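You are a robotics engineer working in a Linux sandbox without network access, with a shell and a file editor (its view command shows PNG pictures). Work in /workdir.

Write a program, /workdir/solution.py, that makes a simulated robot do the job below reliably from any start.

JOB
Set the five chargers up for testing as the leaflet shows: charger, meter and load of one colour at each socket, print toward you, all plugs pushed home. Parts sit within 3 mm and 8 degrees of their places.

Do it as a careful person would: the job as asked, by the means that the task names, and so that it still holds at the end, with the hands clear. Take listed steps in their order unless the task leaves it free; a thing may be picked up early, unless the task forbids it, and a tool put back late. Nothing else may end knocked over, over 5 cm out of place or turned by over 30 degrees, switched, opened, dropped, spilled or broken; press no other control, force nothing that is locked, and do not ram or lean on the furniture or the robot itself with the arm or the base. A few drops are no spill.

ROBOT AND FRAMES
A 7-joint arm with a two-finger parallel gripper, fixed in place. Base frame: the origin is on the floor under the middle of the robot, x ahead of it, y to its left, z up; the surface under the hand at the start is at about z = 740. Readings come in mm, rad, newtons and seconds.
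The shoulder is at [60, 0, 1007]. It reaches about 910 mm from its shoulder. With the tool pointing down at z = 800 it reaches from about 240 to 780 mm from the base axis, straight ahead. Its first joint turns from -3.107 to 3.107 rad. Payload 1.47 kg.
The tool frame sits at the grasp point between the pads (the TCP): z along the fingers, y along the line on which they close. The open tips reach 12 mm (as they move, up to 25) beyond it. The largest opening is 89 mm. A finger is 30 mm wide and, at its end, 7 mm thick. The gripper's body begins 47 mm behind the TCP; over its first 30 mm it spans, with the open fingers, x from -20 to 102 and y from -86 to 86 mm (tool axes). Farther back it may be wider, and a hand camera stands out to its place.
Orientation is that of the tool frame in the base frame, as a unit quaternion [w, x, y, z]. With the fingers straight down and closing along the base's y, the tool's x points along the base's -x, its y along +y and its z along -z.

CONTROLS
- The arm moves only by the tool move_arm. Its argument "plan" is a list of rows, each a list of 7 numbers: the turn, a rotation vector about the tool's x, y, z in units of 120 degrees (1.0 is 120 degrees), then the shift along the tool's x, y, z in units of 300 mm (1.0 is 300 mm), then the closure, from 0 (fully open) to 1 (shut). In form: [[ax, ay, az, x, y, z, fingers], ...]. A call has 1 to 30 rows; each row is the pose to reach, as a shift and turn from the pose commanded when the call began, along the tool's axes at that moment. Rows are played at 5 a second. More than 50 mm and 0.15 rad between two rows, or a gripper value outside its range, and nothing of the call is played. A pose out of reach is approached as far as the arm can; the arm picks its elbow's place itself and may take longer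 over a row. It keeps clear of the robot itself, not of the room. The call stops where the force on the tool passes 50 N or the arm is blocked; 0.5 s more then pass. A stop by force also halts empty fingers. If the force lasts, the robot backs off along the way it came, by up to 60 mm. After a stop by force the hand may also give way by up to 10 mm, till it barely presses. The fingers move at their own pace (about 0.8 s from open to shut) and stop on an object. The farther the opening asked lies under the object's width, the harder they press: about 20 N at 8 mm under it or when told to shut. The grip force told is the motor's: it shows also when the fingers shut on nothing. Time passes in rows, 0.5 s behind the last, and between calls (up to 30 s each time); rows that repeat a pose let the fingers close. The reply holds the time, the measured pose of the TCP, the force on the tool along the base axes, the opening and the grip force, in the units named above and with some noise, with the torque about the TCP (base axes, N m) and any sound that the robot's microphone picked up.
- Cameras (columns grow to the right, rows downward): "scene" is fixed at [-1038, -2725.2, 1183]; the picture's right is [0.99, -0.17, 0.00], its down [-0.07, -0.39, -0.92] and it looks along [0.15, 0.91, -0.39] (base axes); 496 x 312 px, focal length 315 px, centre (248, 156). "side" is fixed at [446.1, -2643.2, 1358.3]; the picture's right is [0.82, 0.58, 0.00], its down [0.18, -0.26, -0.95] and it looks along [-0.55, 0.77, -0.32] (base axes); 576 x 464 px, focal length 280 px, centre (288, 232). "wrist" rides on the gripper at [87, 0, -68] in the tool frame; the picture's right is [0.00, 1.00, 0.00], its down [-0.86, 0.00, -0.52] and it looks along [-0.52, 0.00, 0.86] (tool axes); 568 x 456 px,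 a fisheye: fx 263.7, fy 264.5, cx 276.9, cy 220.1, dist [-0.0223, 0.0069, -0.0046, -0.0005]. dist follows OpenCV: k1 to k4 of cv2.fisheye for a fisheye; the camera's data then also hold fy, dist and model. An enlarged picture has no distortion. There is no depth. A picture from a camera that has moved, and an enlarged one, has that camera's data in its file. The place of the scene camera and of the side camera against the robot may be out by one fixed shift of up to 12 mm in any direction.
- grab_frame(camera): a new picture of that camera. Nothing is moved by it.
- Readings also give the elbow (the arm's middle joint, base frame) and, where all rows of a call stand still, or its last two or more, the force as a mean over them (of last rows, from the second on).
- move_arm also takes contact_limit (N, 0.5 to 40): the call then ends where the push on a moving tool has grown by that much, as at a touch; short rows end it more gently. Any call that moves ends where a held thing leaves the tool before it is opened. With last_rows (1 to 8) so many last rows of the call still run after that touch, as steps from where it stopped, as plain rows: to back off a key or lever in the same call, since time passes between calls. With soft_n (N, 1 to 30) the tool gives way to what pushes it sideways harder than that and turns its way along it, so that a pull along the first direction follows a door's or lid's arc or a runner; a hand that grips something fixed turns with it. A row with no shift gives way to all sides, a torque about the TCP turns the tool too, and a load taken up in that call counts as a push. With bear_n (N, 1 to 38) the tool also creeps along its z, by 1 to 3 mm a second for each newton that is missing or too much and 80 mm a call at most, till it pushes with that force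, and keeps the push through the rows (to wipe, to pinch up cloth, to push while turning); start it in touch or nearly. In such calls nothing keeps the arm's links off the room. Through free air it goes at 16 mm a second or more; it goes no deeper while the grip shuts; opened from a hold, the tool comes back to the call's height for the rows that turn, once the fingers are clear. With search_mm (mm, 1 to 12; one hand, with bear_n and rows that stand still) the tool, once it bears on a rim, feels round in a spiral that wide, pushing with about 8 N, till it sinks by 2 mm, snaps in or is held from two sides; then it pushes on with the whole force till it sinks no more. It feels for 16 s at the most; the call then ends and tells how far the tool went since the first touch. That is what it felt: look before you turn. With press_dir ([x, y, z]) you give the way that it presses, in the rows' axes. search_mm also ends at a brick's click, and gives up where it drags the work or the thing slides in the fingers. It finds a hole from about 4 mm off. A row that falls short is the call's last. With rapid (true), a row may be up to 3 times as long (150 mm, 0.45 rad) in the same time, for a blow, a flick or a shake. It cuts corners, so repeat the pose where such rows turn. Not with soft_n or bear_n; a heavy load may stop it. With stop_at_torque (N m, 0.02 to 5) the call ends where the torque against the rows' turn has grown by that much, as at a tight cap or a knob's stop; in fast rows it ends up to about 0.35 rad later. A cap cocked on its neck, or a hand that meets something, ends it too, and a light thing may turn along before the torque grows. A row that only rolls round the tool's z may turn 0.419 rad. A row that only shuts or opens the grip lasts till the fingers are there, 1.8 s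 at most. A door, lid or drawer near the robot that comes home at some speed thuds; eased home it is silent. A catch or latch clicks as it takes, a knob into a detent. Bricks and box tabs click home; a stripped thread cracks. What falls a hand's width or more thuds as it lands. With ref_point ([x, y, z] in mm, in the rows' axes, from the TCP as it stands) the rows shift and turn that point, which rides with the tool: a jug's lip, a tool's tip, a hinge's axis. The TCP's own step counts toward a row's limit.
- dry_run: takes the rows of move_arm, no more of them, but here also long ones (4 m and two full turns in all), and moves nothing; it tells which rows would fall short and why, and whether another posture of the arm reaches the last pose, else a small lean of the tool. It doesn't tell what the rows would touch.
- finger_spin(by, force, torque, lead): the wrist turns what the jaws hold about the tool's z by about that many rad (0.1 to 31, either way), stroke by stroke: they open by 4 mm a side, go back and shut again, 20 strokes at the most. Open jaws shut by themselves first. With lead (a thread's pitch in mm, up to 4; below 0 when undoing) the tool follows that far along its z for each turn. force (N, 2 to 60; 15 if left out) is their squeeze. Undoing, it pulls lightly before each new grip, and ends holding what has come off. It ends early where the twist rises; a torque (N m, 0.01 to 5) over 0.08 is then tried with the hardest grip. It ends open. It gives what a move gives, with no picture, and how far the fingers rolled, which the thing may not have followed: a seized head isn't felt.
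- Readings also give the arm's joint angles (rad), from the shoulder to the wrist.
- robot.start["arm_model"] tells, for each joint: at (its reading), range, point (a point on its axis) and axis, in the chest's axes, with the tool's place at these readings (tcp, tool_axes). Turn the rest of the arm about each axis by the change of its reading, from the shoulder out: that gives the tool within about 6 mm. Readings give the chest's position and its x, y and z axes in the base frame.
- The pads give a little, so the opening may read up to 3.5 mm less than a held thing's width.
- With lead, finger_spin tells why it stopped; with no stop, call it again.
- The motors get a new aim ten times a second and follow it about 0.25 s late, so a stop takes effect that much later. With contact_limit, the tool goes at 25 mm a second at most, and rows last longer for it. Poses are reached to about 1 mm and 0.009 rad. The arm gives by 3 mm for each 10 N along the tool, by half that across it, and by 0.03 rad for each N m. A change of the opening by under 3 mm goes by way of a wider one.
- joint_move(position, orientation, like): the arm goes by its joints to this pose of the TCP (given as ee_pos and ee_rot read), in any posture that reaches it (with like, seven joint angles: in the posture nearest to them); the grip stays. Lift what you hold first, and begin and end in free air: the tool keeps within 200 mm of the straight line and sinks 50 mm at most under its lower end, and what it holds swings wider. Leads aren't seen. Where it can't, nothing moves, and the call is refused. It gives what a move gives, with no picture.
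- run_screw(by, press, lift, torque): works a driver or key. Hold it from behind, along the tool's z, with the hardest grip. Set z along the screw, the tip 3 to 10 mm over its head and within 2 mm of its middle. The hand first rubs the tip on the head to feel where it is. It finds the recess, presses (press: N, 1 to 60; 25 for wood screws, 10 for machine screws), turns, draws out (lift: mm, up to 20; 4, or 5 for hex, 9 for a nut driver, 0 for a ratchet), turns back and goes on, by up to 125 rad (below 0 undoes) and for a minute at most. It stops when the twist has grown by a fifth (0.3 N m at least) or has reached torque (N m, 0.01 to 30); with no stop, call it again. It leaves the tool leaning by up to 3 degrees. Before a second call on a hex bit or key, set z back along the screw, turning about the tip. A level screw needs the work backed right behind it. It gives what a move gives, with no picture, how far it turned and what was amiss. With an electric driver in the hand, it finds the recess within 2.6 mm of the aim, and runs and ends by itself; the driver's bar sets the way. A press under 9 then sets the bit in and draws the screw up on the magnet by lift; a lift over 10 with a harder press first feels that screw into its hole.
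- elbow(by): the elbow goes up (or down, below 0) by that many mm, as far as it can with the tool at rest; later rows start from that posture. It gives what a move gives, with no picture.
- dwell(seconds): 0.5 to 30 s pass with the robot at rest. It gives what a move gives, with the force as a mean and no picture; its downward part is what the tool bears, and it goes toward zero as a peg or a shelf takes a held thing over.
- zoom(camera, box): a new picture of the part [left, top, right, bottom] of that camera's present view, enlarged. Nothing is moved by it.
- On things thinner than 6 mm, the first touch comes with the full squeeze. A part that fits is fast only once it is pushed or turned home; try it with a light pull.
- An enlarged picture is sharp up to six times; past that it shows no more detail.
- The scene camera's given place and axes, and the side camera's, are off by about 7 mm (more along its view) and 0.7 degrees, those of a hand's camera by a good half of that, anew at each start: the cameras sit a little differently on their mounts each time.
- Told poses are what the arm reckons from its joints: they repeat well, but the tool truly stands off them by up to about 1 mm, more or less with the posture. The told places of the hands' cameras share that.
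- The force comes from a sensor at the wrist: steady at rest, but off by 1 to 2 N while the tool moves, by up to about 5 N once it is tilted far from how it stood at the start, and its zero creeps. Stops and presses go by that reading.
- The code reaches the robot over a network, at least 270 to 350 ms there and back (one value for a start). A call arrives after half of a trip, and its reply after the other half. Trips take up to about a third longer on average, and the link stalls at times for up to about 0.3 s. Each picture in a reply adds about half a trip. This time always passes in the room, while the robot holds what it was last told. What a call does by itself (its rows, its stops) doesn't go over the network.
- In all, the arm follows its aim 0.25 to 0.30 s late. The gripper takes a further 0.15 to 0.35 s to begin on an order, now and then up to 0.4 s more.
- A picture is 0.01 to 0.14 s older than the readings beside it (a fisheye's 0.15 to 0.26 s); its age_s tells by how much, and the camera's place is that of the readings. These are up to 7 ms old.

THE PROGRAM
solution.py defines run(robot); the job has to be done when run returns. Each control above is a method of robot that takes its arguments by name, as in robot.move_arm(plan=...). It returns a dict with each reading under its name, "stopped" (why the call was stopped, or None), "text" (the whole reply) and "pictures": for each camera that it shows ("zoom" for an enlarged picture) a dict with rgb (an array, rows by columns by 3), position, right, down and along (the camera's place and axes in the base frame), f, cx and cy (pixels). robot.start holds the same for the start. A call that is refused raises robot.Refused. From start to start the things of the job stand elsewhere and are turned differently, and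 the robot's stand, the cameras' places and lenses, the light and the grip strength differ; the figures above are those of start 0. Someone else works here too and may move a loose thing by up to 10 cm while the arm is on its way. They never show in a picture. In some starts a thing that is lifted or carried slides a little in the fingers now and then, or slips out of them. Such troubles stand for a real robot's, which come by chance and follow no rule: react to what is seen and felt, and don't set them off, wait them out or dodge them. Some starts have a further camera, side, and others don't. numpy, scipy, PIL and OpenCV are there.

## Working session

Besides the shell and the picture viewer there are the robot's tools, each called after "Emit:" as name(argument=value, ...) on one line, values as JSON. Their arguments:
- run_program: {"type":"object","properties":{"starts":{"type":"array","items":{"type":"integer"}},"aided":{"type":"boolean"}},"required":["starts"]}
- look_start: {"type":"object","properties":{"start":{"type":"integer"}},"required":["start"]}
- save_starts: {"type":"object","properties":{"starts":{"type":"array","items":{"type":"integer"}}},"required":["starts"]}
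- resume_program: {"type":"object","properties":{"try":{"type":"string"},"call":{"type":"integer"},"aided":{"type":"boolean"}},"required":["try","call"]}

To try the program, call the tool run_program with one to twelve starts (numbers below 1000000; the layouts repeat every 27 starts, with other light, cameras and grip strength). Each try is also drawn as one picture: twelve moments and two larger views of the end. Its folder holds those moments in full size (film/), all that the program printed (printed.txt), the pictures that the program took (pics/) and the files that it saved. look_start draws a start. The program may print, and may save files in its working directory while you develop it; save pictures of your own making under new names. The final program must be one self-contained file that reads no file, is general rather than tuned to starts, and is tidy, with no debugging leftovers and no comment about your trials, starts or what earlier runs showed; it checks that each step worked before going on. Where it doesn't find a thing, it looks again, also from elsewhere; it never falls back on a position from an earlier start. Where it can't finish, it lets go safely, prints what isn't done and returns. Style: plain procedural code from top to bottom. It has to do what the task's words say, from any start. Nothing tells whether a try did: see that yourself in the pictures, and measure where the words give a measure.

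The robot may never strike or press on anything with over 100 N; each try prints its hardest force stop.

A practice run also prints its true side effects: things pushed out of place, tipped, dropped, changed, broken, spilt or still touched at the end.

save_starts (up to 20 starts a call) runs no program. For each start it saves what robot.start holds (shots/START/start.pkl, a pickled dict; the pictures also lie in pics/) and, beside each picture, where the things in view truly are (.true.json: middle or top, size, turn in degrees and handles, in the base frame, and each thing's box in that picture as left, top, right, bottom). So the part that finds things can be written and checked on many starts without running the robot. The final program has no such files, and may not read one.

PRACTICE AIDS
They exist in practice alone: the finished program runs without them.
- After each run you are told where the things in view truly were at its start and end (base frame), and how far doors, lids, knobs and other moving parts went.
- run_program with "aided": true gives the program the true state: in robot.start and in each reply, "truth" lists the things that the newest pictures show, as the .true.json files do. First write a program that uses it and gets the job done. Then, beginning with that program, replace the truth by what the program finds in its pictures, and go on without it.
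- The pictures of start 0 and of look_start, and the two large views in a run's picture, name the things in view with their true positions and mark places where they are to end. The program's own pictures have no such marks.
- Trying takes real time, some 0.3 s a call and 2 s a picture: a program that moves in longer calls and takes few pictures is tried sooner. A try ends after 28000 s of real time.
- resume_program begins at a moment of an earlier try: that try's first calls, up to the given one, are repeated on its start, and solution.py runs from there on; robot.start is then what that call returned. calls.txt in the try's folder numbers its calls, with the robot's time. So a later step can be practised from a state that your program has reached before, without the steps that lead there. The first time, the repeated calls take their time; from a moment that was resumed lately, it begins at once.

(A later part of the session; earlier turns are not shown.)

Emit:
run_program(starts=[159,160,161,156,157,162,167,181])

```text
start 159: the program ran to its end; ended at 1976 s after 975 calls; force stops 0; side effects: none; picture: runs/044_start159/film.png
truly, at the start (base frame, mm): white usb meter middle [356.0, 356.0, 782.0], turned -45.0 degrees; blue usb meter middle [448.0, 264.0, 782.0], turned -45.0 degrees; red usb meter middle [494.0, 218.0, 782.0], turned -45.0 degrees; green usb meter middle [310.0, 402.0, 782.0], turned -45.0 degrees; yellow usb meter middle [402.0, 310.0, 782.0], turned -45.0 degrees; white test load middle [502.0, 132.0, 755.0], turned 144.0 degrees; blue test load middle [626.0, 8.0, 772.0], turned 178.0 degrees; red test load middle [709.0, 261.0, 772.0], turned -23.0 degrees; green test load middle [754.0, 140.0, 772.0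], turned -98.0 degrees; yellow test load middle [592.0, 230.0, 772.0], turned -85.0 degrees
truly, at the end (base frame, mm): white wall charger middle [417.0, 507.0, 804.0], turned -45.0 degrees; blue wall charger middle [462.0, 461.0, 804.0], turned -45.0 degrees; red wall charger middle [508.0, 416.0, 804.0], turned -45.0 degrees; green wall charger middle [553.0, 371.0, 804.0], turned -45.0 degrees; yellow wall charger middle [599.0, 325.0, 804.0], turned -45.0 degrees; white usb meter middle [417.0, 507.0, 856.0], turned -45.0 degrees; blue usb meter middle [462.0, 461.0, 856.0], turned -45.0 degrees; red usb meter middle [508.0, 416.0, 856.0], turned -44.0 degrees; green usb meter middle [553.0, 371.0, 857.0], turned -45.0 degrees; yellow usb meter middle [599.0, 325.0, 856.0], turned -45.0 degrees; white test load middle [417.0, 506.0, 901.0], turned -45.0 degrees; blue test load middle [462.0, 461.0, 901.0], turned -45.0 degrees; red test load middle [508.0, 416.0, 901.0], turned -45.0 degrees; green test load middle [553.0, 371.0, 901.0], turned -45.0 degrees; yellow test load middle [598.0, 325.0, 901.0], turned -45.0 degrees; grey test board middle [469.0, 377.0, 754.0], turned -45.0 degrees
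Setback: the white load slipped out of the fingers.
All five stacks are set up.

start 160: the program ran to its end; ended at 2160 s after 1016 calls; force stops 0; side effects: none; picture: runs/044_start160/film.png
truly, at the start (base frame, mm): white wall charger middle [214.0, 677.0, 760.0], turned 160.0 degrees; blue wall charger middle [76.0, 743.0, 754.0], turned -96.0 degrees; red wall charger middle [185.0, 566.0, 760.0], turned 43.0 degrees; green wall charger middle [101.0, 556.0, 760.0], turned -15.0 degrees; yellow wall charger middle [-27.0, 706.0, 752.0], turned -173.0 degrees; white usb meter middle [214.0, 356.0, 782.0], turned -45.0 degrees; blue usb meter middle [306.0, 264.0, 782.0], turned -45.0 degrees; red usb meter middle [352.0, 218.0, 782.0], turned -45.0 degrees; green usb meter middle [168.0, 402.0, 782.0], turned -45.0 degrees; yellow usb meter middle [260.0, 310.0, 782.0], turned -45.0 degrees; white test load middle [480.0, 148.0, 772.0], turned 97.0 degrees; red test load middle [634.0, 199.0, 772.0], turned -46.0 degrees; yellow test load middle [456.0, 233.0, 772.0], turned 152.0 degrees; grey test board middle [327.0, 377.0, 754.0], turned -45.0 degrees; black test strip middle [366.0, 416.0, 769.0], turned -45.0 degrees
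truly, at the end (base frame, mm): white wall charger middle [276.0, 506.0, 804.0], turned -45.0 degrees; blue wall charger middle [321.0, 461.0, 804.0], turned -45.0 degrees; red wall charger middle [366.0, 416.0, 804.0], turned -45.0 degrees; green wall charger middle [411.0, 371.0, 804.0], turned -45.0 degrees; yellow wall charger middle [457.0, 325.0, 804.0], turned -45.0 degrees; white usb meter middle [276.0, 506.0, 856.0], turned -45.0 degrees; blue usb meter middle [321.0, 461.0, 856.0], turned -45.0 degrees; red usb meter middle [366.0, 416.0, 856.0], turned -45.0 degrees; green usb meter middle [411.0, 371.0, 856.0], turned -46.0 degrees; yellow usb meter middle [457.0, 325.0, 856.0], turned -45.0 degrees; white test load middle [276.0, 506.0, 901.0], turned -46.0 degrees; blue test load middle [321.0, 461.0, 901.0], turned -45.0 degrees; red test load middle [366.0, 416.0, 901.0], turned -45.0 degrees; green test load middle [411.0, 371.0, 901.0], turned -45.0 degrees; yellow test load middle [457.0, 325.0, 901.0], turned -45.0 degrees; grey test board middle [327.0, 377.0, 754.0], turned -45.0 degrees
Setback: the red charger slipped out of the fingers.
Setback: the blue load slipped out of the fingers.
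All five stacks are set up.

start 161: the program ran to its end; ended at 1688 s after 844 calls; force stops 0; side effects: none; picture: runs/044_start161/film.png
truly, at the start (base frame, mm): white wall charger middle [414.0, 511.0, 760.0], turned 45.0 degrees; blue wall charger middle [183.0, 598.0, 752.0], turned 92.0 degrees; red wall charger middle [337.0, 436.0, 760.0], turned 58.0 degrees; green wall charger middle [283.0, 393.0, 782.0], turned 161.0 degrees; yellow wall charger middle [186.0, 442.0, 760.0], turned 54.0 degrees; white usb meter middle [426.0, 285.0, 782.0], turned -45.0 degrees; blue usb meter middle [518.0, 193.0, 782.0], turned -45.0 degrees; red usb meter middle [564.0, 147.0, 782.0], turned -45.0 degrees; green usb meter middle [380.0, 331.0, 782.0], turned -45.0 degrees; yellow usb meter middle [472.0, 239.0, 782.0], turned -45.0 degrees; white test load middle [595.0, 3.0, 764.0], turned 98.0 degrees; blue test load middle [662.0, -17.0, 772.0], turned -131.0 degrees; red test load middle [801.0, 144.0, 776.0], turned -45.0 degrees; green test load middle [846.0, 2.0, 764.0], turned 140.0 degrees; yellow test load middle [739.0, 177.0, 755.0], turned -38.0 degrees; grey test board middle [540.0, 306.0, 754.0], turned -45.0 degrees
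truly, at the end (base frame, mm): white wall charger middle [488.0, 435.0, 804.0], turned -45.0 degrees; blue wall charger middle [534.0, 390.0, 804.0], turned -45.0 degrees; red wall charger middle [579.0, 345.0, 804.0], turned -45.0 degrees; green wall charger middle [624.0, 300.0, 804.0], turned -45.0 degrees; yellow wall charger middle [669.0, 255.0, 804.0], turned -45.0 degrees; white usb meter middle [488.0, 435.0, 856.0], turned -45.0 degrees; blue usb meter middle [534.0, 390.0, 856.0], turned -44.0 degrees; red usb meter middle [579.0, 345.0, 856.0], turned -44.0 degrees; green usb meter middle [624.0, 300.0, 856.0], turned -45.0 degrees; yellow usb meter middle [669.0, 255.0, 856.0], turned -45.0 degrees; white test load middle [488.0, 435.0, 901.0], turned -45.0 degrees; blue test load middle [533.0, 390.0, 901.0], turned -45.0 degrees; red test load middle [579.0, 345.0, 901.0], turned -45.0 degrees; green test load middle [624.0, 300.0, 901.0], turned -45.0 degrees; yellow test load middle [670.0, 255.0, 901.0], turned -44.0 degrees
All five stacks are set up.

start 156: the program ran to its end; ended at 1880 s after 915 calls; force stops 0; side effects: none; picture: runs/044_start156/film.png
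truly, at the start (base frame, mm): white wall charger middle [342.0, 603.0, 782.0], turned -45.0 degrees; blue wall charger middle [196.0, 578.0, 769.0], turned 28.0 degrees; red wall charger middle [319.0, 558.0, 760.0], turned 93.0 degrees; green wall charger middle [230.0, 405.0, 760.0], turned 175.0 degrees; yellow wall charger middle [63.0, 606.0, 752.0], turned 48.0 degrees; white usb meter middle [391.0, 320.0, 782.0], turned -45.0 degrees; blue usb meter middle [483.0, 228.0, 782.0], turned -45.0 degrees; red usb meter middle [529.0, 182.0, 782.0], turned -45.0 degrees; green usb meter middle [345.0, 366.0, 782.0], turned -45.0 degrees; yellow usb meter middle [437.0, 274.0, 782.0], turned -45.0 degrees; white test load middle [540.0, 95.0, 772.0], turned 93.0 degrees; red test load middle [766.0, 179.0, 776.0], turned -45.0 degrees; green test load middle [786.0, 64.0, 772.0], turned 93.0 degrees; yellow test load middle [615.0, 172.0, 763.0], turned 78.0 degrees; grey test board middle [504.0, 342.0, 754.0], turned -45.0 degrees; black test strip middle [543.0, 380.0, 769.0], turned -45.0 degrees
truly, at the end (base frame, mm): white wall charger middle [453.0, 471.0, 804.0], turned -45.0 degrees; blue wall charger middle [498.0, 426.0, 804.0], turned -45.0 degrees; red wall charger middle [544.0, 380.0, 804.0], turned -45.0 degrees; green wall charger middle [589.0, 335.0, 804.0], turned -45.0 degrees; yellow wall charger middle [634.0, 290.0, 803.0], turned -45.0 degrees; white usb meter middle [453.0, 471.0, 857.0], turned -45.0 degrees; blue usb meter middle [498.0, 426.0, 856.0], turned -45.0 degrees; red usb meter middle [544.0, 380.0, 856.0], turned -45.0 degrees; green usb meter middle [589.0, 335.0, 856.0], turned -45.0 degrees; yellow usb meter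 middle [634.0, 290.0, 856.0], turned -45.0 degrees; white test load middle [452.0, 471.0, 901.0], turned -45.0 degrees; blue test load middle [498.0, 426.0, 901.0], turned -45.0 degrees; red test load middle [544.0, 380.0, 901.0], turned -45.0 degrees; green test load middle [589.0, 335.0, 901.0], turned -45.0 degrees; yellow test load middle [634.0, 290.0, 901.0], turned -45.0 degrees
All five stacks are set up.

start 157: the program ran to its end; ended at 1948 s after 994 calls; force stops 0; side effects: none; picture: runs/044_start157/film.png
truly, at the start (base frame, mm): white wall charger middle [330.0, 641.0, 760.0], turned -86.0 degrees; blue wall charger middle [176.0, 673.0, 752.0], turned -144.0 degrees; red wall charger middle [344.0, 504.0, 760.0], turned -118.0 degrees; green wall charger middle [258.0, 328.0, 766.0], turned -44.0 degrees; yellow wall charger middle [46.0, 503.0, 752.0], turned -1.0 degrees; white usb meter middle [358.0, 283.0, 783.0], turned -43.0 degrees; blue usb meter middle [448.0, 193.0, 782.0], turned -45.0 degrees; red usb meter middle [494.0, 147.0, 782.0], turned -45.0 degrees; green usb meter middle [327.0, 314.0, 782.0], turned -45.0 degrees; yellow usb meter middle [402.0, 239.0, 782.0], turned -45.0 degrees; white test load middle [585.0, 37.0, 772.0], turned -163.0 degrees; blue test load middle [629.0, -54.0, 772.0], turned -32.0 degrees; red test load middle [769.0, 124.0, 772.0], turned 128.0 degrees; green test load middle [823.0, 37.0, 755.0], turned 174.0 degrees; yellow test load middle [567.0, 141.0, 772.0], turned 1.0 degrees; grey test board middle [469.0, 306.0, 754.0], turned -45.0 degrees
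truly, at the end (base frame, mm): white wall charger middle [418.0, 436.0, 804.0], turned -45.0 degrees; blue wall charger middle [463.0, 391.0, 803.0], turned -45.0 degrees; red wall charger middle [508.0, 345.0, 804.0], turned -45.0 degrees; green wall charger middle [554.0, 300.0, 804.0], turned -45.0 degrees; yellow wall charger middle [599.0, 255.0, 804.0], turned -45.0 degrees; white usb meter middle [418.0, 436.0, 856.0], turned -45.0 degrees; blue usb meter middle [463.0, 391.0, 856.0], turned -45.0 degrees; red usb meter middle [508.0, 345.0, 856.0], turned -45.0 degrees; green usb meter middle [553.0, 299.0, 857.0], turned -45.0 degrees; yellow usb meter middle [599.0, 255.0, 856.0], turned -45.0 degrees; white test load middle [417.0, 436.0, 901.0], turned -45.0 degrees; blue test load middle [463.0, 391.0, 901.0], turned -45.0 degrees; red test load middle [508.0, 345.0, 901.0], turned -45.0 degrees; green test load middle [553.0, 299.0, 901.0], turned -45.0 degrees; yellow test load middle [599.0, 255.0, 901.0], turned -45.0 degrees; grey test board middle [469.0, 306.0, 754.0], turned -45.0 degrees
Setback: the green meter is not where it was.
Setback: the green meter is not where it was.
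All five stacks are set up.

start 162: the program ran to its end; ended at 1896 s after 948 calls; force stops 0; side effects: none; picture: runs/044_start162/film.png
truly, at the start (base frame, mm): white wall charger middle [557.0, 194.0, 760.0], turned 144.0 degrees; blue wall charger middle [377.0, 399.0, 752.0], turned -22.0 degrees; red wall charger middle [392.0, 175.0, 765.0], turned -157.0 degrees; green wall charger middle [307.0, 117.0, 760.0], turned -113.0 degrees; yellow wall charger middle [278.0, 216.0, 757.0], turned 2.0 degrees; white usb meter middle [353.0, 0.0, 782.0], turned -90.0 degrees; blue usb meter middle [353.0, -130.0, 782.0], turned -90.0 degrees; red usb meter middle [353.0, -195.0, 782.0], turned -90.0 degrees; green usb meter middle [353.0, 65.0, 782.0], turned -90.0 degrees; yellow usb meter middle [353.0, -65.0, 782.0], turned -90.0 degrees; white test load middle [311.0, -344.0, 772.0], turned 0.0 degrees; blue test load middle [384.0, -402.0, 772.0], turned -155.0 degrees; red test load middle [568.0, -376.0, 772.0], turned 7.0 degrees; green test load middle [487.0, -403.0, 772.0], turned 100.0 degrees; yellow test load middle [429.0, -249.0, 772.0], turned 159.0 degrees; black test strip middle [503.0, -65.0, 769.0], turned -90.0 degrees
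truly, at the end (base frame, mm): white wall charger middle [503.0, 63.0, 804.0], turned -90.0 degrees; blue wall charger middle [503.0, -1.0, 804.0], turned -90.0 degrees; red wall charger middle [503.0, -65.0, 803.0], turned -90.0 degrees; green wall charger middle [503.0, -129.0, 804.0], turned -90.0 degrees; yellow wall charger middle [504.0, -193.0, 804.0], turned -90.0 degrees; white usb meter middle [503.0, 63.0, 857.0], turned -89.0 degrees; blue usb meter middle [503.0, -1.0, 857.0], turned -91.0 degrees; red usb meter middle [503.0, -65.0, 856.0], turned -89.0 degrees; green usb meter middle [503.0, -129.0, 856.0], turned -90.0 degrees; white test load middle [503.0, 63.0, 902.0], turned -90.0 degrees; blue test load middle [503.0, -1.0, 902.0], turned -90.0 degrees; red test load middle [503.0, -65.0, 901.0], turned -90.0 degrees; green test load middle [503.0, -129.0, 901.0], turned -90.0 degrees; black test strip middle [503.0, -65.0, 769.0], turned -90.0 degrees
Setback: the blue charger is not where it was.
Setback: the red charger is not where it was.
All five stacks are set up.

start 167: the program ran to its end; ended at 1725 s after 877 calls; force stops 0; side effects: none; picture: runs/044_start167/film.png
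truly, at the start (base frame, mm): white wall charger middle [259.0, 655.0, 760.0], turned -43.0 degrees; blue wall charger middle [1.0, 674.0, 752.0], turned 12.0 degrees; red wall charger middle [190.0, 501.0, 782.0], turned -45.0 degrees; green wall charger middle [184.0, 419.0, 760.0], turned -83.0 degrees; yellow wall charger middle [-30.0, 553.0, 752.0], turned 95.0 degrees; white usb meter middle [250.0, 320.0, 782.0], turned -45.0 degrees; blue usb meter middle [342.0, 228.0, 782.0], turned -45.0 degrees; green usb meter middle [204.0, 366.0, 782.0], turned -45.0 degrees; yellow usb meter middle [296.0, 274.0, 782.0], turned -45.0 degrees; white test load middle [433.0, 33.0, 764.0], turned -101.0 degrees; blue test load middle [561.0, -42.0, 764.0], turned 20.0 degrees; grey test board middle [363.0, 342.0, 754.0], turned -45.0 degrees; black test strip middle [402.0, 380.0, 769.0], turned -45.0 degrees
truly, at the end (base frame, mm): white wall charger middle [311.0, 471.0, 804.0], turned -45.0 degrees; blue wall charger middle [356.0, 426.0, 803.0], turned -45.0 degrees; red wall charger middle [401.0, 381.0, 804.0], turned -45.0 degrees; green wall charger middle [447.0, 335.0, 804.0], turned -45.0 degrees; yellow wall charger middle [492.0, 290.0, 804.0], turned -45.0 degrees; white usb meter middle [311.0, 471.0, 857.0], turned -46.0 degrees; blue usb meter middle [356.0, 426.0, 856.0], turned -45.0 degrees; red usb meter middle [401.0, 381.0, 857.0], turned -45.0 degrees; green usb meter middle [447.0, 336.0, 856.0], turned -46.0 degrees; yellow usb meter middle [492.0, 291.0, 857.0], turned -45.0 degrees; white test load middle [311.0, 471.0, 901.0], turned -46.0 degrees; blue test load middle [356.0, 426.0, 901.0], turned -44.0 degrees; red test load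 middle [401.0, 381.0, 901.0], turned -45.0 degrees; green test load middle [447.0, 336.0, 901.0], turned -46.0 degrees; yellow test load middle [492.0, 291.0, 901.0], turned -45.0 degrees; grey test board middle [363.0, 342.0, 754.0], turned -45.0 degrees
Setback: the arm fell short by 26 mm and 5 degrees.
All five stacks are set up.

start 181: the program ran to its end; ended at 2006 s after 964 calls; force stops 0; side effects: none; picture: runs/044_start181/film.png
truly, at the start (base frame, mm): white wall charger middle [220.0, 688.0, 760.0], turned 144.0 degrees; blue wall charger middle [154.0, 650.0, 766.0], turned 170.0 degrees; red wall charger middle [162.0, 527.0, 781.0], turned 107.0 degrees; green wall charger middle [90.0, 367.0, 757.0], turned -16.0 degrees; yellow wall charger middle [-6.0, 515.0, 760.0], turned -159.0 degrees; white usb meter middle [250.0, 320.0, 782.0], turned -45.0 degrees; blue usb meter middle [342.0, 228.0, 782.0], turned -45.0 degrees; red usb meter middle [387.0, 182.0, 782.0], turned -45.0 degrees; green usb meter middle [204.0, 366.0, 782.0], turned -45.0 degrees; yellow usb meter middle [296.0, 274.0, 782.0], turned -45.0 degrees; white test load middle [555.0, 97.0, 772.0], turned 171.0 degrees; blue test load middle [627.0, -4.0, 764.0], turned -158.0 degrees; red test load middle [723.0, 178.0, 772.0], turned -71.0 degrees; yellow test load middle [574.0, 174.0, 772.0], turned -95.0 degrees; black test strip middle [402.0, 380.0, 769.0], turned -45.0 degrees; grey test board middle [363.0, 342.0, 754.0], turned -45.0 degrees
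truly, at the end (base frame, mm): white wall charger middle [311.0, 471.0, 804.0], turned -45.0 degrees; blue wall charger middle [356.0, 426.0, 804.0], turned -45.0 degrees; red wall charger middle [402.0, 381.0, 804.0], turned -45.0 degrees; green wall charger middle [447.0, 335.0, 804.0], turned -45.0 degrees; yellow wall charger middle [492.0, 290.0, 804.0], turned -45.0 degrees; white usb meter middle [311.0, 471.0, 856.0], turned -45.0 degrees; blue usb meter middle [356.0, 426.0, 856.0], turned -45.0 degrees; red usb meter middle [402.0, 381.0, 856.0], turned -46.0 degrees; green usb meter middle [447.0, 335.0, 856.0], turned -45.0 degrees; yellow usb meter middle [492.0, 290.0, 856.0], turned -44.0 degrees; white test load middle [311.0, 471.0, 901.0], turned -45.0 degrees; blue test load middle [356.0, 426.0, 901.0], turned -45.0 degrees; red test load middle [402.0, 381.0, 901.0], turned -45.0 degrees; green test load middle [447.0, 335.0, 901.0], turned -45.0 degrees; yellow test load middle [492.0, 290.0, 901.0], turned -45.0 degrees; grey test board middle [363.0, 342.0, 754.0], turned -45.0 degrees
Setback: the green charger slipped out of the fingers.
Setback: the yellow meter slipped out of the fingers.
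Setback: the white meter slipped out of the fingers.
All five stacks are set up.
```

View /workdir/runs/044_start162/film.png

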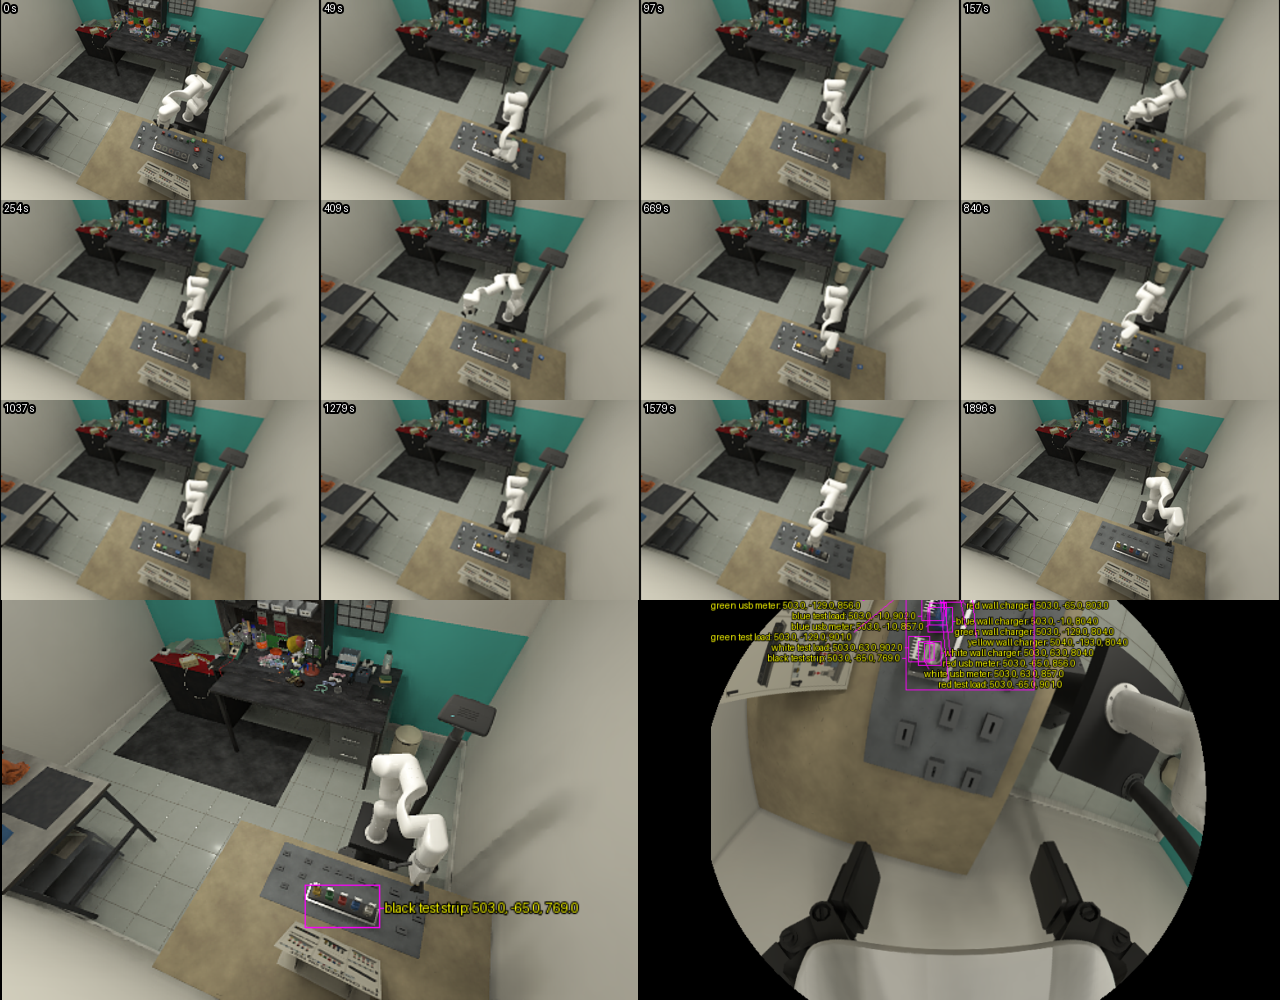

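```bash
cd /workdir; ls runs/044_start162/pics/*.png | tail -12; cat mont.py; timeout 60 python3 mont.py v/m2.png 4 380 $(ls runs/044_start162/pics/*zoom*.png | tail -11)
```

```text
runs/044_start162/pics/929_zoom.png
runs/044_start162/pics/939_zoom.png
runs/044_start162/pics/950_zoom.png
runs/044_start162/pics/960_zoom.png
runs/044_start162/pics/969_zoom.png
runs/044_start162/pics/981_zoom.png
runs/044_start162/pics/984_zoom.png
runs/044_start162/pics/987_zoom.png
runs/044_start162/pics/990_zoom.png
runs/044_start162/pics/993_zoom.png
runs/044_start162/pics/996_zoom.png
runs/044_start162/pics/999_zoom.png
import cv2,numpy as np,sys
def mont(files,out,cols=3,size=568,flip=False):
    ims=[]
    for f in files:
        im=cv2.imread(f) if isinstance(f,str) else f
        if flip: im=im[::-1,::-1]
        s=size/max(im.shape[:2]); im=cv2.resize(im,None,fx=s,fy=s,interpolation=cv2.INTER_AREA if s<1 else cv2.INTER_CUBIC)
        c=np.zeros((size,size,3),np.uint8); c[:im.shape[0],:im.shape[1]]=im[:size,:size]
        if isinstance(f,str): cv2.putText(c,f.split('/')[-1][:-4],(4,18),0,.55,(0,255,255),1)
        ims.append(c)
    while len(ims)%cols: ims.append(ims[0]*0)
    cv2.imwrite(out,np.vstack([np.hstack(ims[i:i+cols]) for i in range(0,len(ims),cols)]))
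if __name__=='__main__':
    mont(sys.argv[4:],sys.argv[1],int(sys.argv[2]),int(sys.argv[3]))
```

```bash
cd /workdir; timeout 60 python3 mont.py v/m2.png 4 380 $(ls runs/044_start162/pics/*zoom*.png | sort -V | tail -11)
```

```text
(no output)
```

View /workdir/v/m2.png

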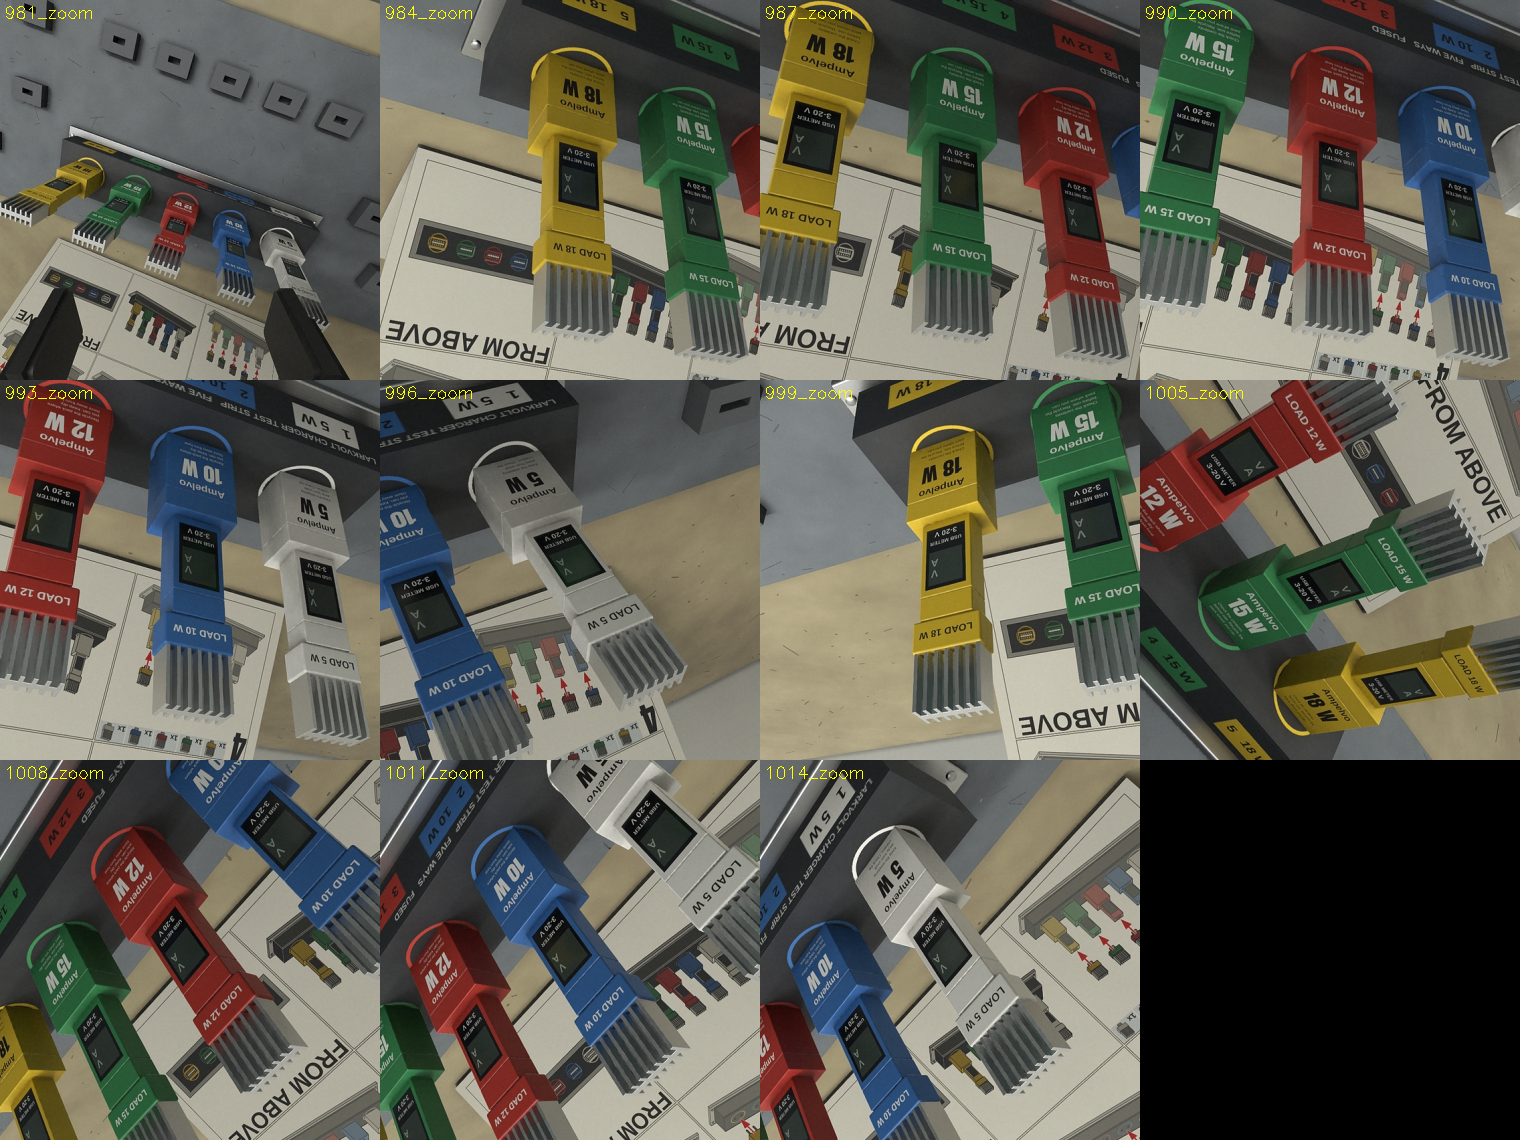

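Emit:
run_program(starts=[163,164,165,166,168,170,171,172])

```text
start 163: the program ran to its end; ended at 1510 s after 765 calls; force stops 1, the hardest at 50 N; side effects: none; picture: runs/045_start163/film.png
truly, at the start (base frame, mm): white wall charger middle [546.0, -215.0, 760.0], turned 24.0 degrees; blue wall charger middle [510.0, -40.0, 752.0], turned 0.0 degrees; red wall charger middle [405.0, -152.0, 760.0], turned -62.0 degrees; green wall charger middle [332.0, -84.0, 760.0], turned -72.0 degrees; yellow wall charger middle [419.0, 0.0, 757.0], turned 59.0 degrees; white usb meter middle [214.0, -285.0, 782.0], turned -135.0 degrees; blue usb meter middle [122.0, -377.0, 782.0], turned -135.0 degrees; green usb meter middle [260.0, -239.0, 782.0], turned -135.0 degrees; yellow usb meter middle [168.0, -331.0, 782.0], turned -135.0 degrees; red test load middle [111.0, -647.0, 772.0], turned 140.0 degrees; green test load middle [-57.0, -682.0, 764.0], turned -177.0 degrees; yellow test load middle [83.0, -513.0, 772.0], turned -76.0 degrees
truly, at the end (base frame, mm): white wall charger middle [365.0, -347.0, 804.0], turned -135.0 degrees; blue wall charger middle [319.0, -392.0, 803.0], turned -135.0 degrees; red wall charger middle [274.0, -438.0, 804.0], turned -135.0 degrees; green wall charger middle [229.0, -483.0, 804.0], turned -135.0 degrees; yellow wall charger middle [184.0, -528.0, 804.0], turned -135.0 degrees; white usb meter middle [365.0, -347.0, 856.0], turned -135.0 degrees; blue usb meter middle [319.0, -392.0, 856.0], turned -135.0 degrees; red usb meter middle [274.0, -437.0, 856.0], turned -135.0 degrees; green usb meter middle [229.0, -483.0, 856.0], turned -135.0 degrees; yellow usb meter middle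 [184.0, -528.0, 856.0], turned -135.0 degrees; white test load middle [365.0, -347.0, 901.0], turned -135.0 degrees; blue test load middle [319.0, -392.0, 901.0], turned -134.0 degrees; red test load middle [274.0, -437.0, 901.0], turned -135.0 degrees; green test load middle [229.0, -482.0, 901.0], turned -135.0 degrees; yellow test load middle [184.0, -528.0, 901.0], turned -135.0 degrees; black test strip middle [274.0, -437.0, 769.0], turned -135.0 degrees
truly, parts that move: mailer front wall turns from 90 (shut) to 0 (open) degrees: 0 at the start, 0 to 0 on the way, 0 at the end
All five stacks are set up.

start 164: the program ran to its end; ended at 2108 s after 992 calls; force stops 0; side effects: none; picture: runs/045_start164/film.png
truly, at the start (base frame, mm): white wall charger middle [295.0, 643.0, 759.0], turned -56.0 degrees; blue wall charger middle [114.0, 537.0, 760.0], turned 74.0 degrees; red wall charger middle [237.0, 558.0, 760.0], turned -40.0 degrees; green wall charger middle [188.0, 440.0, 760.0], turned 49.0 degrees; yellow wall charger middle [64.0, 489.0, 760.0], turned -63.0 degrees; white usb meter middle [250.0, 320.0, 782.0], turned -45.0 degrees; blue usb meter middle [342.0, 228.0, 782.0], turned -45.0 degrees; red usb meter middle [387.0, 182.0, 782.0], turned -45.0 degrees; green usb meter middle [204.0, 366.0, 782.0], turned -45.0 degrees; yellow usb meter middle [296.0, 274.0, 782.0], turned -45.0 degrees; white test load middle [390.0, 57.0, 764.0], turned -71.0 degrees; blue test load middle [435.0, 32.0, 764.0], turned 45.0 degrees; red test load middle [575.0, 194.0, 772.0], turned 156.0 degrees; green test load middle [552.0, 106.0, 772.0], turned 9.0 degrees; yellow test load middle [472.0, 155.0, 755.0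], turned 129.0 degrees; black test strip middle [402.0, 380.0, 769.0], turned -45.0 degrees
truly, at the end (base frame, mm): white wall charger middle [311.0, 471.0, 804.0], turned -45.0 degrees; blue wall charger middle [356.0, 426.0, 804.0], turned -45.0 degrees; red wall charger middle [401.0, 381.0, 804.0], turned -45.0 degrees; green wall charger middle [447.0, 335.0, 804.0], turned -45.0 degrees; yellow wall charger middle [493.0, 290.0, 804.0], turned -45.0 degrees; white usb meter middle [311.0, 471.0, 857.0], turned -46.0 degrees; blue usb meter middle [356.0, 426.0, 856.0], turned -45.0 degrees; red usb meter middle [402.0, 381.0, 856.0], turned -45.0 degrees; green usb meter middle [447.0, 336.0, 856.0], turned -45.0 degrees; yellow usb meter middle [493.0, 290.0, 856.0], turned -45.0 degrees; white test load middle [311.0, 471.0, 901.0], turned -45.0 degrees; blue test load middle [356.0, 426.0, 901.0], turned -45.0 degrees; red test load middle [402.0, 381.0, 901.0], turned -44.0 degrees; green test load middle [447.0, 336.0, 901.0], turned -45.0 degrees; yellow test load middle [492.0, 290.0, 901.0], turned -44.0 degrees; grey test board middle [363.0, 342.0, 754.0], turned -45.0 degrees
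Setback: the grip on the green charger is 0.0 mm wide, not 36.
Setback: the yellow meter slipped out of the fingers.
All five stacks are set up.

start 165: the program ran to its end; ended at 1854 s after 898 calls; force stops 0; side effects: none; picture: runs/045_start165/film.png
truly, at the start (base frame, mm): white wall charger middle [528.0, 255.0, 760.0], turned -37.0 degrees; blue wall charger middle [366.0, 356.0, 752.0], turned -125.0 degrees; red wall charger middle [479.0, 146.0, 760.0], turned -172.0 degrees; green wall charger middle [339.0, 168.0, 760.0], turned -83.0 degrees; yellow wall charger middle [307.0, 251.0, 760.0], turned 21.0 degrees; white usb meter middle [353.0, -50.0, 782.0], turned -90.0 degrees; blue usb meter middle [353.0, -180.0, 782.0], turned -90.0 degrees; red usb meter middle [353.0, -245.0, 782.0], turned -90.0 degrees; green usb meter middle [353.0, 15.0, 782.0], turned -90.0 degrees; yellow usb meter middle [353.0, -115.0, 782.0], turned -90.0 degrees; white test load middle [379.0, -341.0, 772.0], turned 107.0 degrees; blue test load middle [366.0, -537.0, 764.0], turned 93.0 degrees; red test load middle [564.0, -425.0, 755.0], turned 83.0 degrees; green test load middle [493.0, -556.0, 764.0], turned 78.0 degrees; yellow test load middle [420.0, -401.0, 772.0], turned -177.0 degrees; black test strip middle [503.0, -115.0, 769.0], turned -90.0 degrees
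truly, at the end (base frame, mm): white wall charger middle [503.0, 13.0, 804.0], turned -90.0 degrees; blue wall charger middle [503.0, -51.0, 804.0], turned -90.0 degrees; red wall charger middle [503.0, -115.0, 804.0], turned -90.0 degrees; green wall charger middle [503.0, -179.0, 804.0], turned -90.0 degrees; yellow wall charger middle [503.0, -243.0, 804.0], turned -90.0 degrees; white usb meter middle [503.0, 13.0, 856.0], turned -90.0 degrees; blue usb meter middle [503.0, -51.0, 856.0], turned -90.0 degrees; red usb meter middle [503.0, -115.0, 856.0], turned -90.0 degrees; green usb meter middle [503.0, -179.0, 856.0], turned -90.0 degrees; yellow usb meter middle [503.0, -243.0, 856.0], turned -90.0 degrees; white test load middle [503.0, 13.0, 901.0], turned -90.0 degrees; blue test load middle [503.0, -51.0, 901.0], turned -90.0 degrees; red test load middle [503.0, -115.0, 901.0], turned -90.0 degrees; green test load middle [503.0, -179.0, 901.0], turned -90.0 degrees; yellow test load middle [503.0, -243.0, 901.0], turned -90.0 degrees; black test strip middle [503.0, -115.0, 769.0], turned -90.0 degrees
truly, parts that move: mailer front wall turns from 90 (shut) to 0 (open) degrees: 0 at the start, 0 to 0 on the way, 0 at the end
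Setback: the grip on the green charger is 0.0 mm wide, not 46.
All five stacks are set up.

start 166: the program ran to its end; ended at 1571 s after 808 calls; force stops 0; side effects: none; picture: runs/045_start166/film.png
truly, at the start (base frame, mm): white wall charger middle [223.0, 668.0, 766.0], turned -154.0 degrees; blue wall charger middle [203.0, 627.0, 782.0], turned -45.0 degrees; red wall charger middle [216.0, 537.0, 760.0], turned -90.0 degrees; green wall charger middle [247.0, 412.0, 760.0], turned -24.0 degrees; yellow wall charger middle [108.0, 520.0, 760.0], turned -31.0 degrees; white usb meter middle [356.0, 356.0, 782.0], turned -45.0 degrees; blue usb meter middle [448.0, 264.0, 782.0], turned -45.0 degrees; red usb meter middle [494.0, 218.0, 782.0], turned -45.0 degrees; green usb meter middle [310.0, 402.0, 782.0], turned -45.0 degrees; yellow usb meter middle [402.0, 310.0, 782.0], turned -45.0 degrees; white test load middle [491.0, 114.0, 764.0], turned 0.0 degrees; blue test load middle [651.0, -4.0, 772.0], turned 72.0 degrees; red test load middle [742.0, 255.0, 772.0], turned -7.0 degrees; green test load middle [724.0, 51.0, 764.0], turned -166.0 degrees; yellow test load middle [605.0, 159.0, 772.0], turned 61.0 degrees; grey test board middle [469.0, 377.0, 754.0], turned -45.0 degrees
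truly, at the end (base frame, mm): white wall charger middle [418.0, 506.0, 804.0], turned -45.0 degrees; blue wall charger middle [462.0, 462.0, 803.0], turned -45.0 degrees; red wall charger middle [508.0, 416.0, 804.0], turned -45.0 degrees; green wall charger middle [554.0, 370.0, 803.0], turned -45.0 degrees; yellow wall charger middle [599.0, 325.0, 804.0], turned -45.0 degrees; white usb meter middle [418.0, 506.0, 856.0], turned -45.0 degrees; blue usb meter middle [462.0, 462.0, 856.0], turned -45.0 degrees; red usb meter middle [508.0, 416.0, 856.0], turned -45.0 degrees; green usb meter middle [554.0, 370.0, 856.0], turned -45.0 degrees; yellow usb meter middle [599.0, 325.0, 856.0], turned -45.0 degrees; white test load middle [418.0, 506.0, 901.0], turned -45.0 degrees; blue test load middle [462.0, 462.0, 901.0], turned -45.0 degrees; red test load middle [508.0, 416.0, 901.0], turned -45.0 degrees; green test load middle [554.0, 370.0, 901.0], turned -45.0 degrees; yellow test load middle [599.0, 325.0, 901.0], turned -45.0 degrees; grey test board middle [469.0, 377.0, 754.0], turned -45.0 degrees
All five stacks are set up.

start 168: the program ran to its end; ended at 2001 s after 972 calls; force stops 0; side effects: none; picture: runs/045_start168/film.png
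truly, at the start (base frame, mm): white wall charger middle [198.0, 703.0, 782.0], turned 158.0 degrees; red wall charger middle [246.0, 598.0, 760.0], turned 171.0 degrees; green wall charger middle [219.0, 496.0, 760.0], turned -17.0 degrees; yellow wall charger middle [71.0, 630.0, 760.0], turned -150.0 degrees; white usb meter middle [250.0, 391.0, 782.0], turned -45.0 degrees; blue usb meter middle [342.0, 299.0, 782.0], turned -45.0 degrees; red usb meter middle [387.0, 253.0, 782.0], turned -45.0 degrees; green usb meter middle [204.0, 437.0, 782.0], turned -45.0 degrees; yellow usb meter middle [296.0, 345.0, 782.0], turned -45.0 degrees; white test load middle [513.0, 211.0, 763.0], turned 116.0 degrees; blue test load middle [635.0, 66.0, 764.0], turned -38.0 degrees; red test load middle [692.0, 307.0, 772.0], turned 66.0 degrees; green test load middle [675.0, 110.0, 764.0], turned -59.0 degrees; yellow test load middle [566.0, 260.0, 772.0], turned -124.0 degrees; black test strip middle [402.0, 451.0, 769.0], turned -45.0 degrees; grey test board middle [363.0, 412.0, 754.0], turned -45.0 degrees
truly, at the end (base frame, mm): white wall charger middle [311.0, 542.0, 804.0], turned -45.0 degrees; blue wall charger middle [356.0, 497.0, 804.0], turned -45.0 degrees; red wall charger middle [402.0, 451.0, 804.0], turned -45.0 degrees; green wall charger middle [447.0, 406.0, 804.0], turned -45.0 degrees; yellow wall charger middle [493.0, 360.0, 803.0], turned -45.0 degrees; white usb meter middle [311.0, 542.0, 856.0], turned -45.0 degrees; blue usb meter middle [356.0, 497.0, 856.0], turned -45.0 degrees; red usb meter middle [402.0, 451.0, 856.0], turned -45.0 degrees; green usb meter middle [447.0, 406.0, 856.0], turned -45.0 degrees; white test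 load middle [311.0, 542.0, 901.0], turned -45.0 degrees; blue test load middle [356.0, 497.0, 901.0], turned -45.0 degrees; red test load middle [402.0, 451.0, 901.0], turned -45.0 degrees; green test load middle [447.0, 406.0, 901.0], turned -45.0 degrees
Setback: a move was stopped: stopped in row 5: the force on the tool changed by as much as was asked; the commanded pose now lies on the row's line, as far along as the tool got.
All five stacks are set up.

start 170: the program ran to its end; ended at 1677 s after 858 calls; force stops 0; side effects: none; picture: runs/045_start170/film.png
truly, at the start (base frame, mm): white wall charger middle [288.0, 622.0, 760.0], turned 132.0 degrees; blue wall charger middle [224.0, 534.0, 770.0], turned -89.0 degrees; red wall charger middle [233.0, 489.0, 760.0], turned -129.0 degrees; green wall charger middle [142.0, 344.0, 760.0], turned -36.0 degrees; yellow wall charger middle [110.0, 514.0, 760.0], turned 53.0 degrees; white usb meter middle [320.0, 250.0, 782.0], turned -45.0 degrees; blue usb meter middle [412.0, 158.0, 782.0], turned -45.0 degrees; red usb meter middle [458.0, 112.0, 782.0], turned -45.0 degrees; green usb meter middle [274.0, 296.0, 782.0], turned -45.0 degrees; yellow usb meter middle [366.0, 204.0, 782.0], turned -45.0 degrees; white test load middle [447.0, 21.0, 764.0], turned 91.0 degrees; blue test load middle [561.0, -112.0, 764.0], turned -68.0 degrees; red test load middle [677.0, 154.0, 772.0], turned 164.0 degrees; green test load middle [650.0, -40.0, 772.0], turned 168.0 degrees
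truly, at the end (base frame, mm): white wall charger middle [382.0, 400.0, 804.0], turned -45.0 degrees; blue wall charger middle [428.0, 355.0, 804.0], turned -45.0 degrees; red wall charger middle [473.0, 310.0, 803.0], turned -45.0 degrees; green wall charger middle [518.0, 264.0, 804.0], turned -45.0 degrees; yellow wall charger middle [563.0, 219.0, 804.0], turned -45.0 degrees; white usb meter middle [382.0, 400.0, 857.0], turned -45.0 degrees; blue usb meter middle [428.0, 355.0, 856.0], turned -45.0 degrees; red usb meter middle [473.0, 310.0, 856.0], turned -46.0 degrees; green usb meter middle [518.0, 264.0, 856.0], turned -45.0 degrees; yellow usb meter middle [563.0, 219.0, 856.0], turned -45.0 degrees; white test load middle [382.0, 400.0, 901.0], turned -46.0 degrees; blue test load middle [428.0, 354.0, 901.0], turned -45.0 degrees; red test load middle [473.0, 310.0, 901.0], turned -45.0 degrees; green test load middle [518.0, 265.0, 901.0], turned -45.0 degrees; yellow test load middle [563.0, 219.0, 901.0], turned -46.0 degrees
truly, parts that move: mailer front wall turns from 90 (shut) to 0 (open) degrees: 0 at the start, 0 to 0 on the way, 0 at the end
All five stacks are set up.

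start 171: the program ran to its end; ended at 1814 s after 925 calls; force stops 0; side effects: none; picture: runs/045_start171/film.png
truly, at the start (base frame, mm): white wall charger middle [555.0, 119.0, 760.0], turned -169.0 degrees; blue wall charger middle [499.0, 262.0, 760.0], turned -89.0 degrees; red wall charger middle [384.0, 60.0, 760.0], turned 40.0 degrees; green wall charger middle [287.0, 111.0, 760.0], turned 69.0 degrees; yellow wall charger middle [330.0, 203.0, 760.0], turned 99.0 degrees; white usb meter middle [353.0, -50.0, 782.0], turned -90.0 degrees; blue usb meter middle [353.0, -180.0, 782.0], turned -90.0 degrees; red usb meter middle [353.0, -245.0, 782.0], turned -90.0 degrees; green usb meter middle [353.0, 15.0, 782.0], turned -90.0 degrees; yellow usb meter middle [353.0, -115.0, 782.0], turned -90.0 degrees; white test load middle [334.0, -291.0, 755.0], turned 10.0 degrees; blue test load middle [382.0, -522.0, 764.0], turned -115.0 degrees; red test load middle [487.0, -440.0, 772.0], turned -126.0 degrees; green test load middle [463.0, -546.0, 764.0], turned -155.0 degrees; yellow test load middle [466.0, -346.0, 772.0], turned -98.0 degrees
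truly, at the end (base frame, mm): white wall charger middle [503.0, 13.0, 804.0], turned -90.0 degrees; blue wall charger middle [503.0, -51.0, 804.0], turned -90.0 degrees; red wall charger middle [503.0, -115.0, 804.0], turned -90.0 degrees; green wall charger middle [503.0, -179.0, 804.0], turned -90.0 degrees; yellow wall charger middle [503.0, -243.0, 804.0], turned -90.0 degrees; white usb meter middle [503.0, 13.0, 856.0], turned -90.0 degrees; blue usb meter middle [503.0, -51.0, 856.0], turned -90.0 degrees; red usb meter middle [503.0, -115.0, 856.0], turned -90.0 degrees; green usb meter middle [503.0, -179.0, 856.0], turned -90.0 degrees; yellow usb meter middle [503.0, -243.0, 856.0], turned -89.0 degrees; white test load middle [503.0, 13.0, 901.0], turned -90.0 degrees; blue test load middle [503.0, -51.0, 901.0], turned -90.0 degrees; red test load middle [503.0, -115.0, 901.0], turned -89.0 degrees; green test load middle [503.0, -179.0, 901.0], turned -90.0 degrees; yellow test load middle [503.0, -243.0, 901.0], turned -90.0 degrees; black test strip middle [503.0, -115.0, 769.0], turned -90.0 degrees
Setback: the red charger is not where it was.
Setback: the green charger slipped out of the fingers.
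All five stacks are set up.

start 172: the program ran to its end; ended at 1780 s after 896 calls; force stops 0; side effects: none; picture: runs/045_start172/film.png
truly, at the start (base frame, mm): white wall charger middle [221.0, 537.0, 760.0], turned -179.0 degrees; blue wall charger middle [83.0, 535.0, 758.0], turned 24.0 degrees; red wall charger middle [284.0, 361.0, 760.0], turned -94.0 degrees; green wall charger middle [114.0, 396.0, 766.0], turned -52.0 degrees; yellow wall charger middle [14.0, 518.0, 758.0], turned -178.0 degrees; white usb meter middle [320.0, 250.0, 782.0], turned -45.0 degrees; blue usb meter middle [412.0, 158.0, 782.0], turned -45.0 degrees; red usb meter middle [458.0, 112.0, 782.0], turned -45.0 degrees; green usb meter middle [274.0, 296.0, 782.0], turned -45.0 degrees; yellow usb meter middle [366.0, 204.0, 782.0], turned -45.0 degrees; white test load middle [540.0, 96.0, 755.0], turned -62.0 degrees; blue test load middle [654.0, -67.0, 772.0], turned -99.0 degrees; red test load middle [742.0, 167.0, 772.0], turned -17.0 degrees; green test load middle [646.0, -13.0, 772.0], turned 16.0 degrees; black test strip middle [472.0, 310.0, 769.0], turned -45.0 degrees; grey test board middle [433.0, 271.0, 754.0], turned -45.0 degrees
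truly, at the end (base frame, mm): white wall charger middle [382.0, 401.0, 804.0], turned -45.0 degrees; blue wall charger middle [428.0, 355.0, 803.0], turned -45.0 degrees; red wall charger middle [473.0, 310.0, 803.0], turned -45.0 degrees; green wall charger middle [518.0, 265.0, 804.0], turned -45.0 degrees; yellow wall charger middle [564.0, 219.0, 804.0], turned -45.0 degrees; white usb meter middle [382.0, 400.0, 856.0], turned -45.0 degrees; blue usb meter middle [428.0, 355.0, 856.0], turned -45.0 degrees; red usb meter middle [473.0, 310.0, 856.0], turned -45.0 degrees; green usb meter middle [518.0, 265.0, 856.0], turned -45.0 degrees; yellow usb meter middle [563.0, 219.0, 856.0], turned -45.0 degrees; white test load middle [382.0, 400.0, 901.0], turned -46.0 degrees; blue test load middle [428.0, 355.0, 901.0], turned -45.0 degrees; red test load middle [473.0, 310.0, 901.0], turned -46.0 degrees; green test load middle [518.0, 265.0, 901.0], turned -45.0 degrees; yellow test load middle [563.0, 219.0, 901.0], turned -45.0 degrees; grey test board middle [434.0, 271.0, 754.0], turned -45.0 degrees
All five stacks are set up.
```

```bash
cd /workdir; timeout 60 python3 mont.py v/m3.png 4 380 $(ls runs/045_start168/pics/*zoom*.png | sort -V | tail -11) runs/045_start168/film/11_*.png; md5sum solution.py final.py runs/045_start168/solution.py runs/044_start159/solution.py; grep -n "open(\|import " solution.py; grep -c "slipped" runs/04[45]_*/printed.txt; grep -iv " s \(move_arm\|joint_move\|dwell\|zoom\|grab_frame\)$" runs/045_start163/calls.txt | head -5
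```

```text
d3f2fd939eb8824f71c1e4dd8fd99fc4  solution.py
d3f2fd939eb8824f71c1e4dd8fd99fc4  final.py
d3f2fd939eb8824f71c1e4dd8fd99fc4  runs/045_start168/solution.py
d3f2fd939eb8824f71c1e4dd8fd99fc4  runs/044_start159/solution.py
1:import functools
2:import itertools
3:from types import SimpleNamespace
5:import cv2
6:import numpy as np
7:from scipy import ndimage
8:from scipy.optimize import least_squares, linear_sum_assignment
9:from scipy.spatial.transform import Rotation
runs/044_start156/printed.txt:0
runs/044_start157/printed.txt:0
runs/044_start159/printed.txt:1
runs/044_start160/printed.txt:2
runs/044_start161/printed.txt:0
runs/044_start162/printed.txt:0
runs/044_start167/printed.txt:0
runs/044_start181/printed.txt:3
runs/045_start163/printed.txt:0
runs/045_start164/printed.txt:1
runs/045_start165/printed.txt:0
runs/045_start166/printed.txt:0
runs/045_start168/printed.txt:0
runs/045_start170/printed.txt:0
runs/045_start171/printed.txt:1
runs/045_start172/printed.txt:0
```

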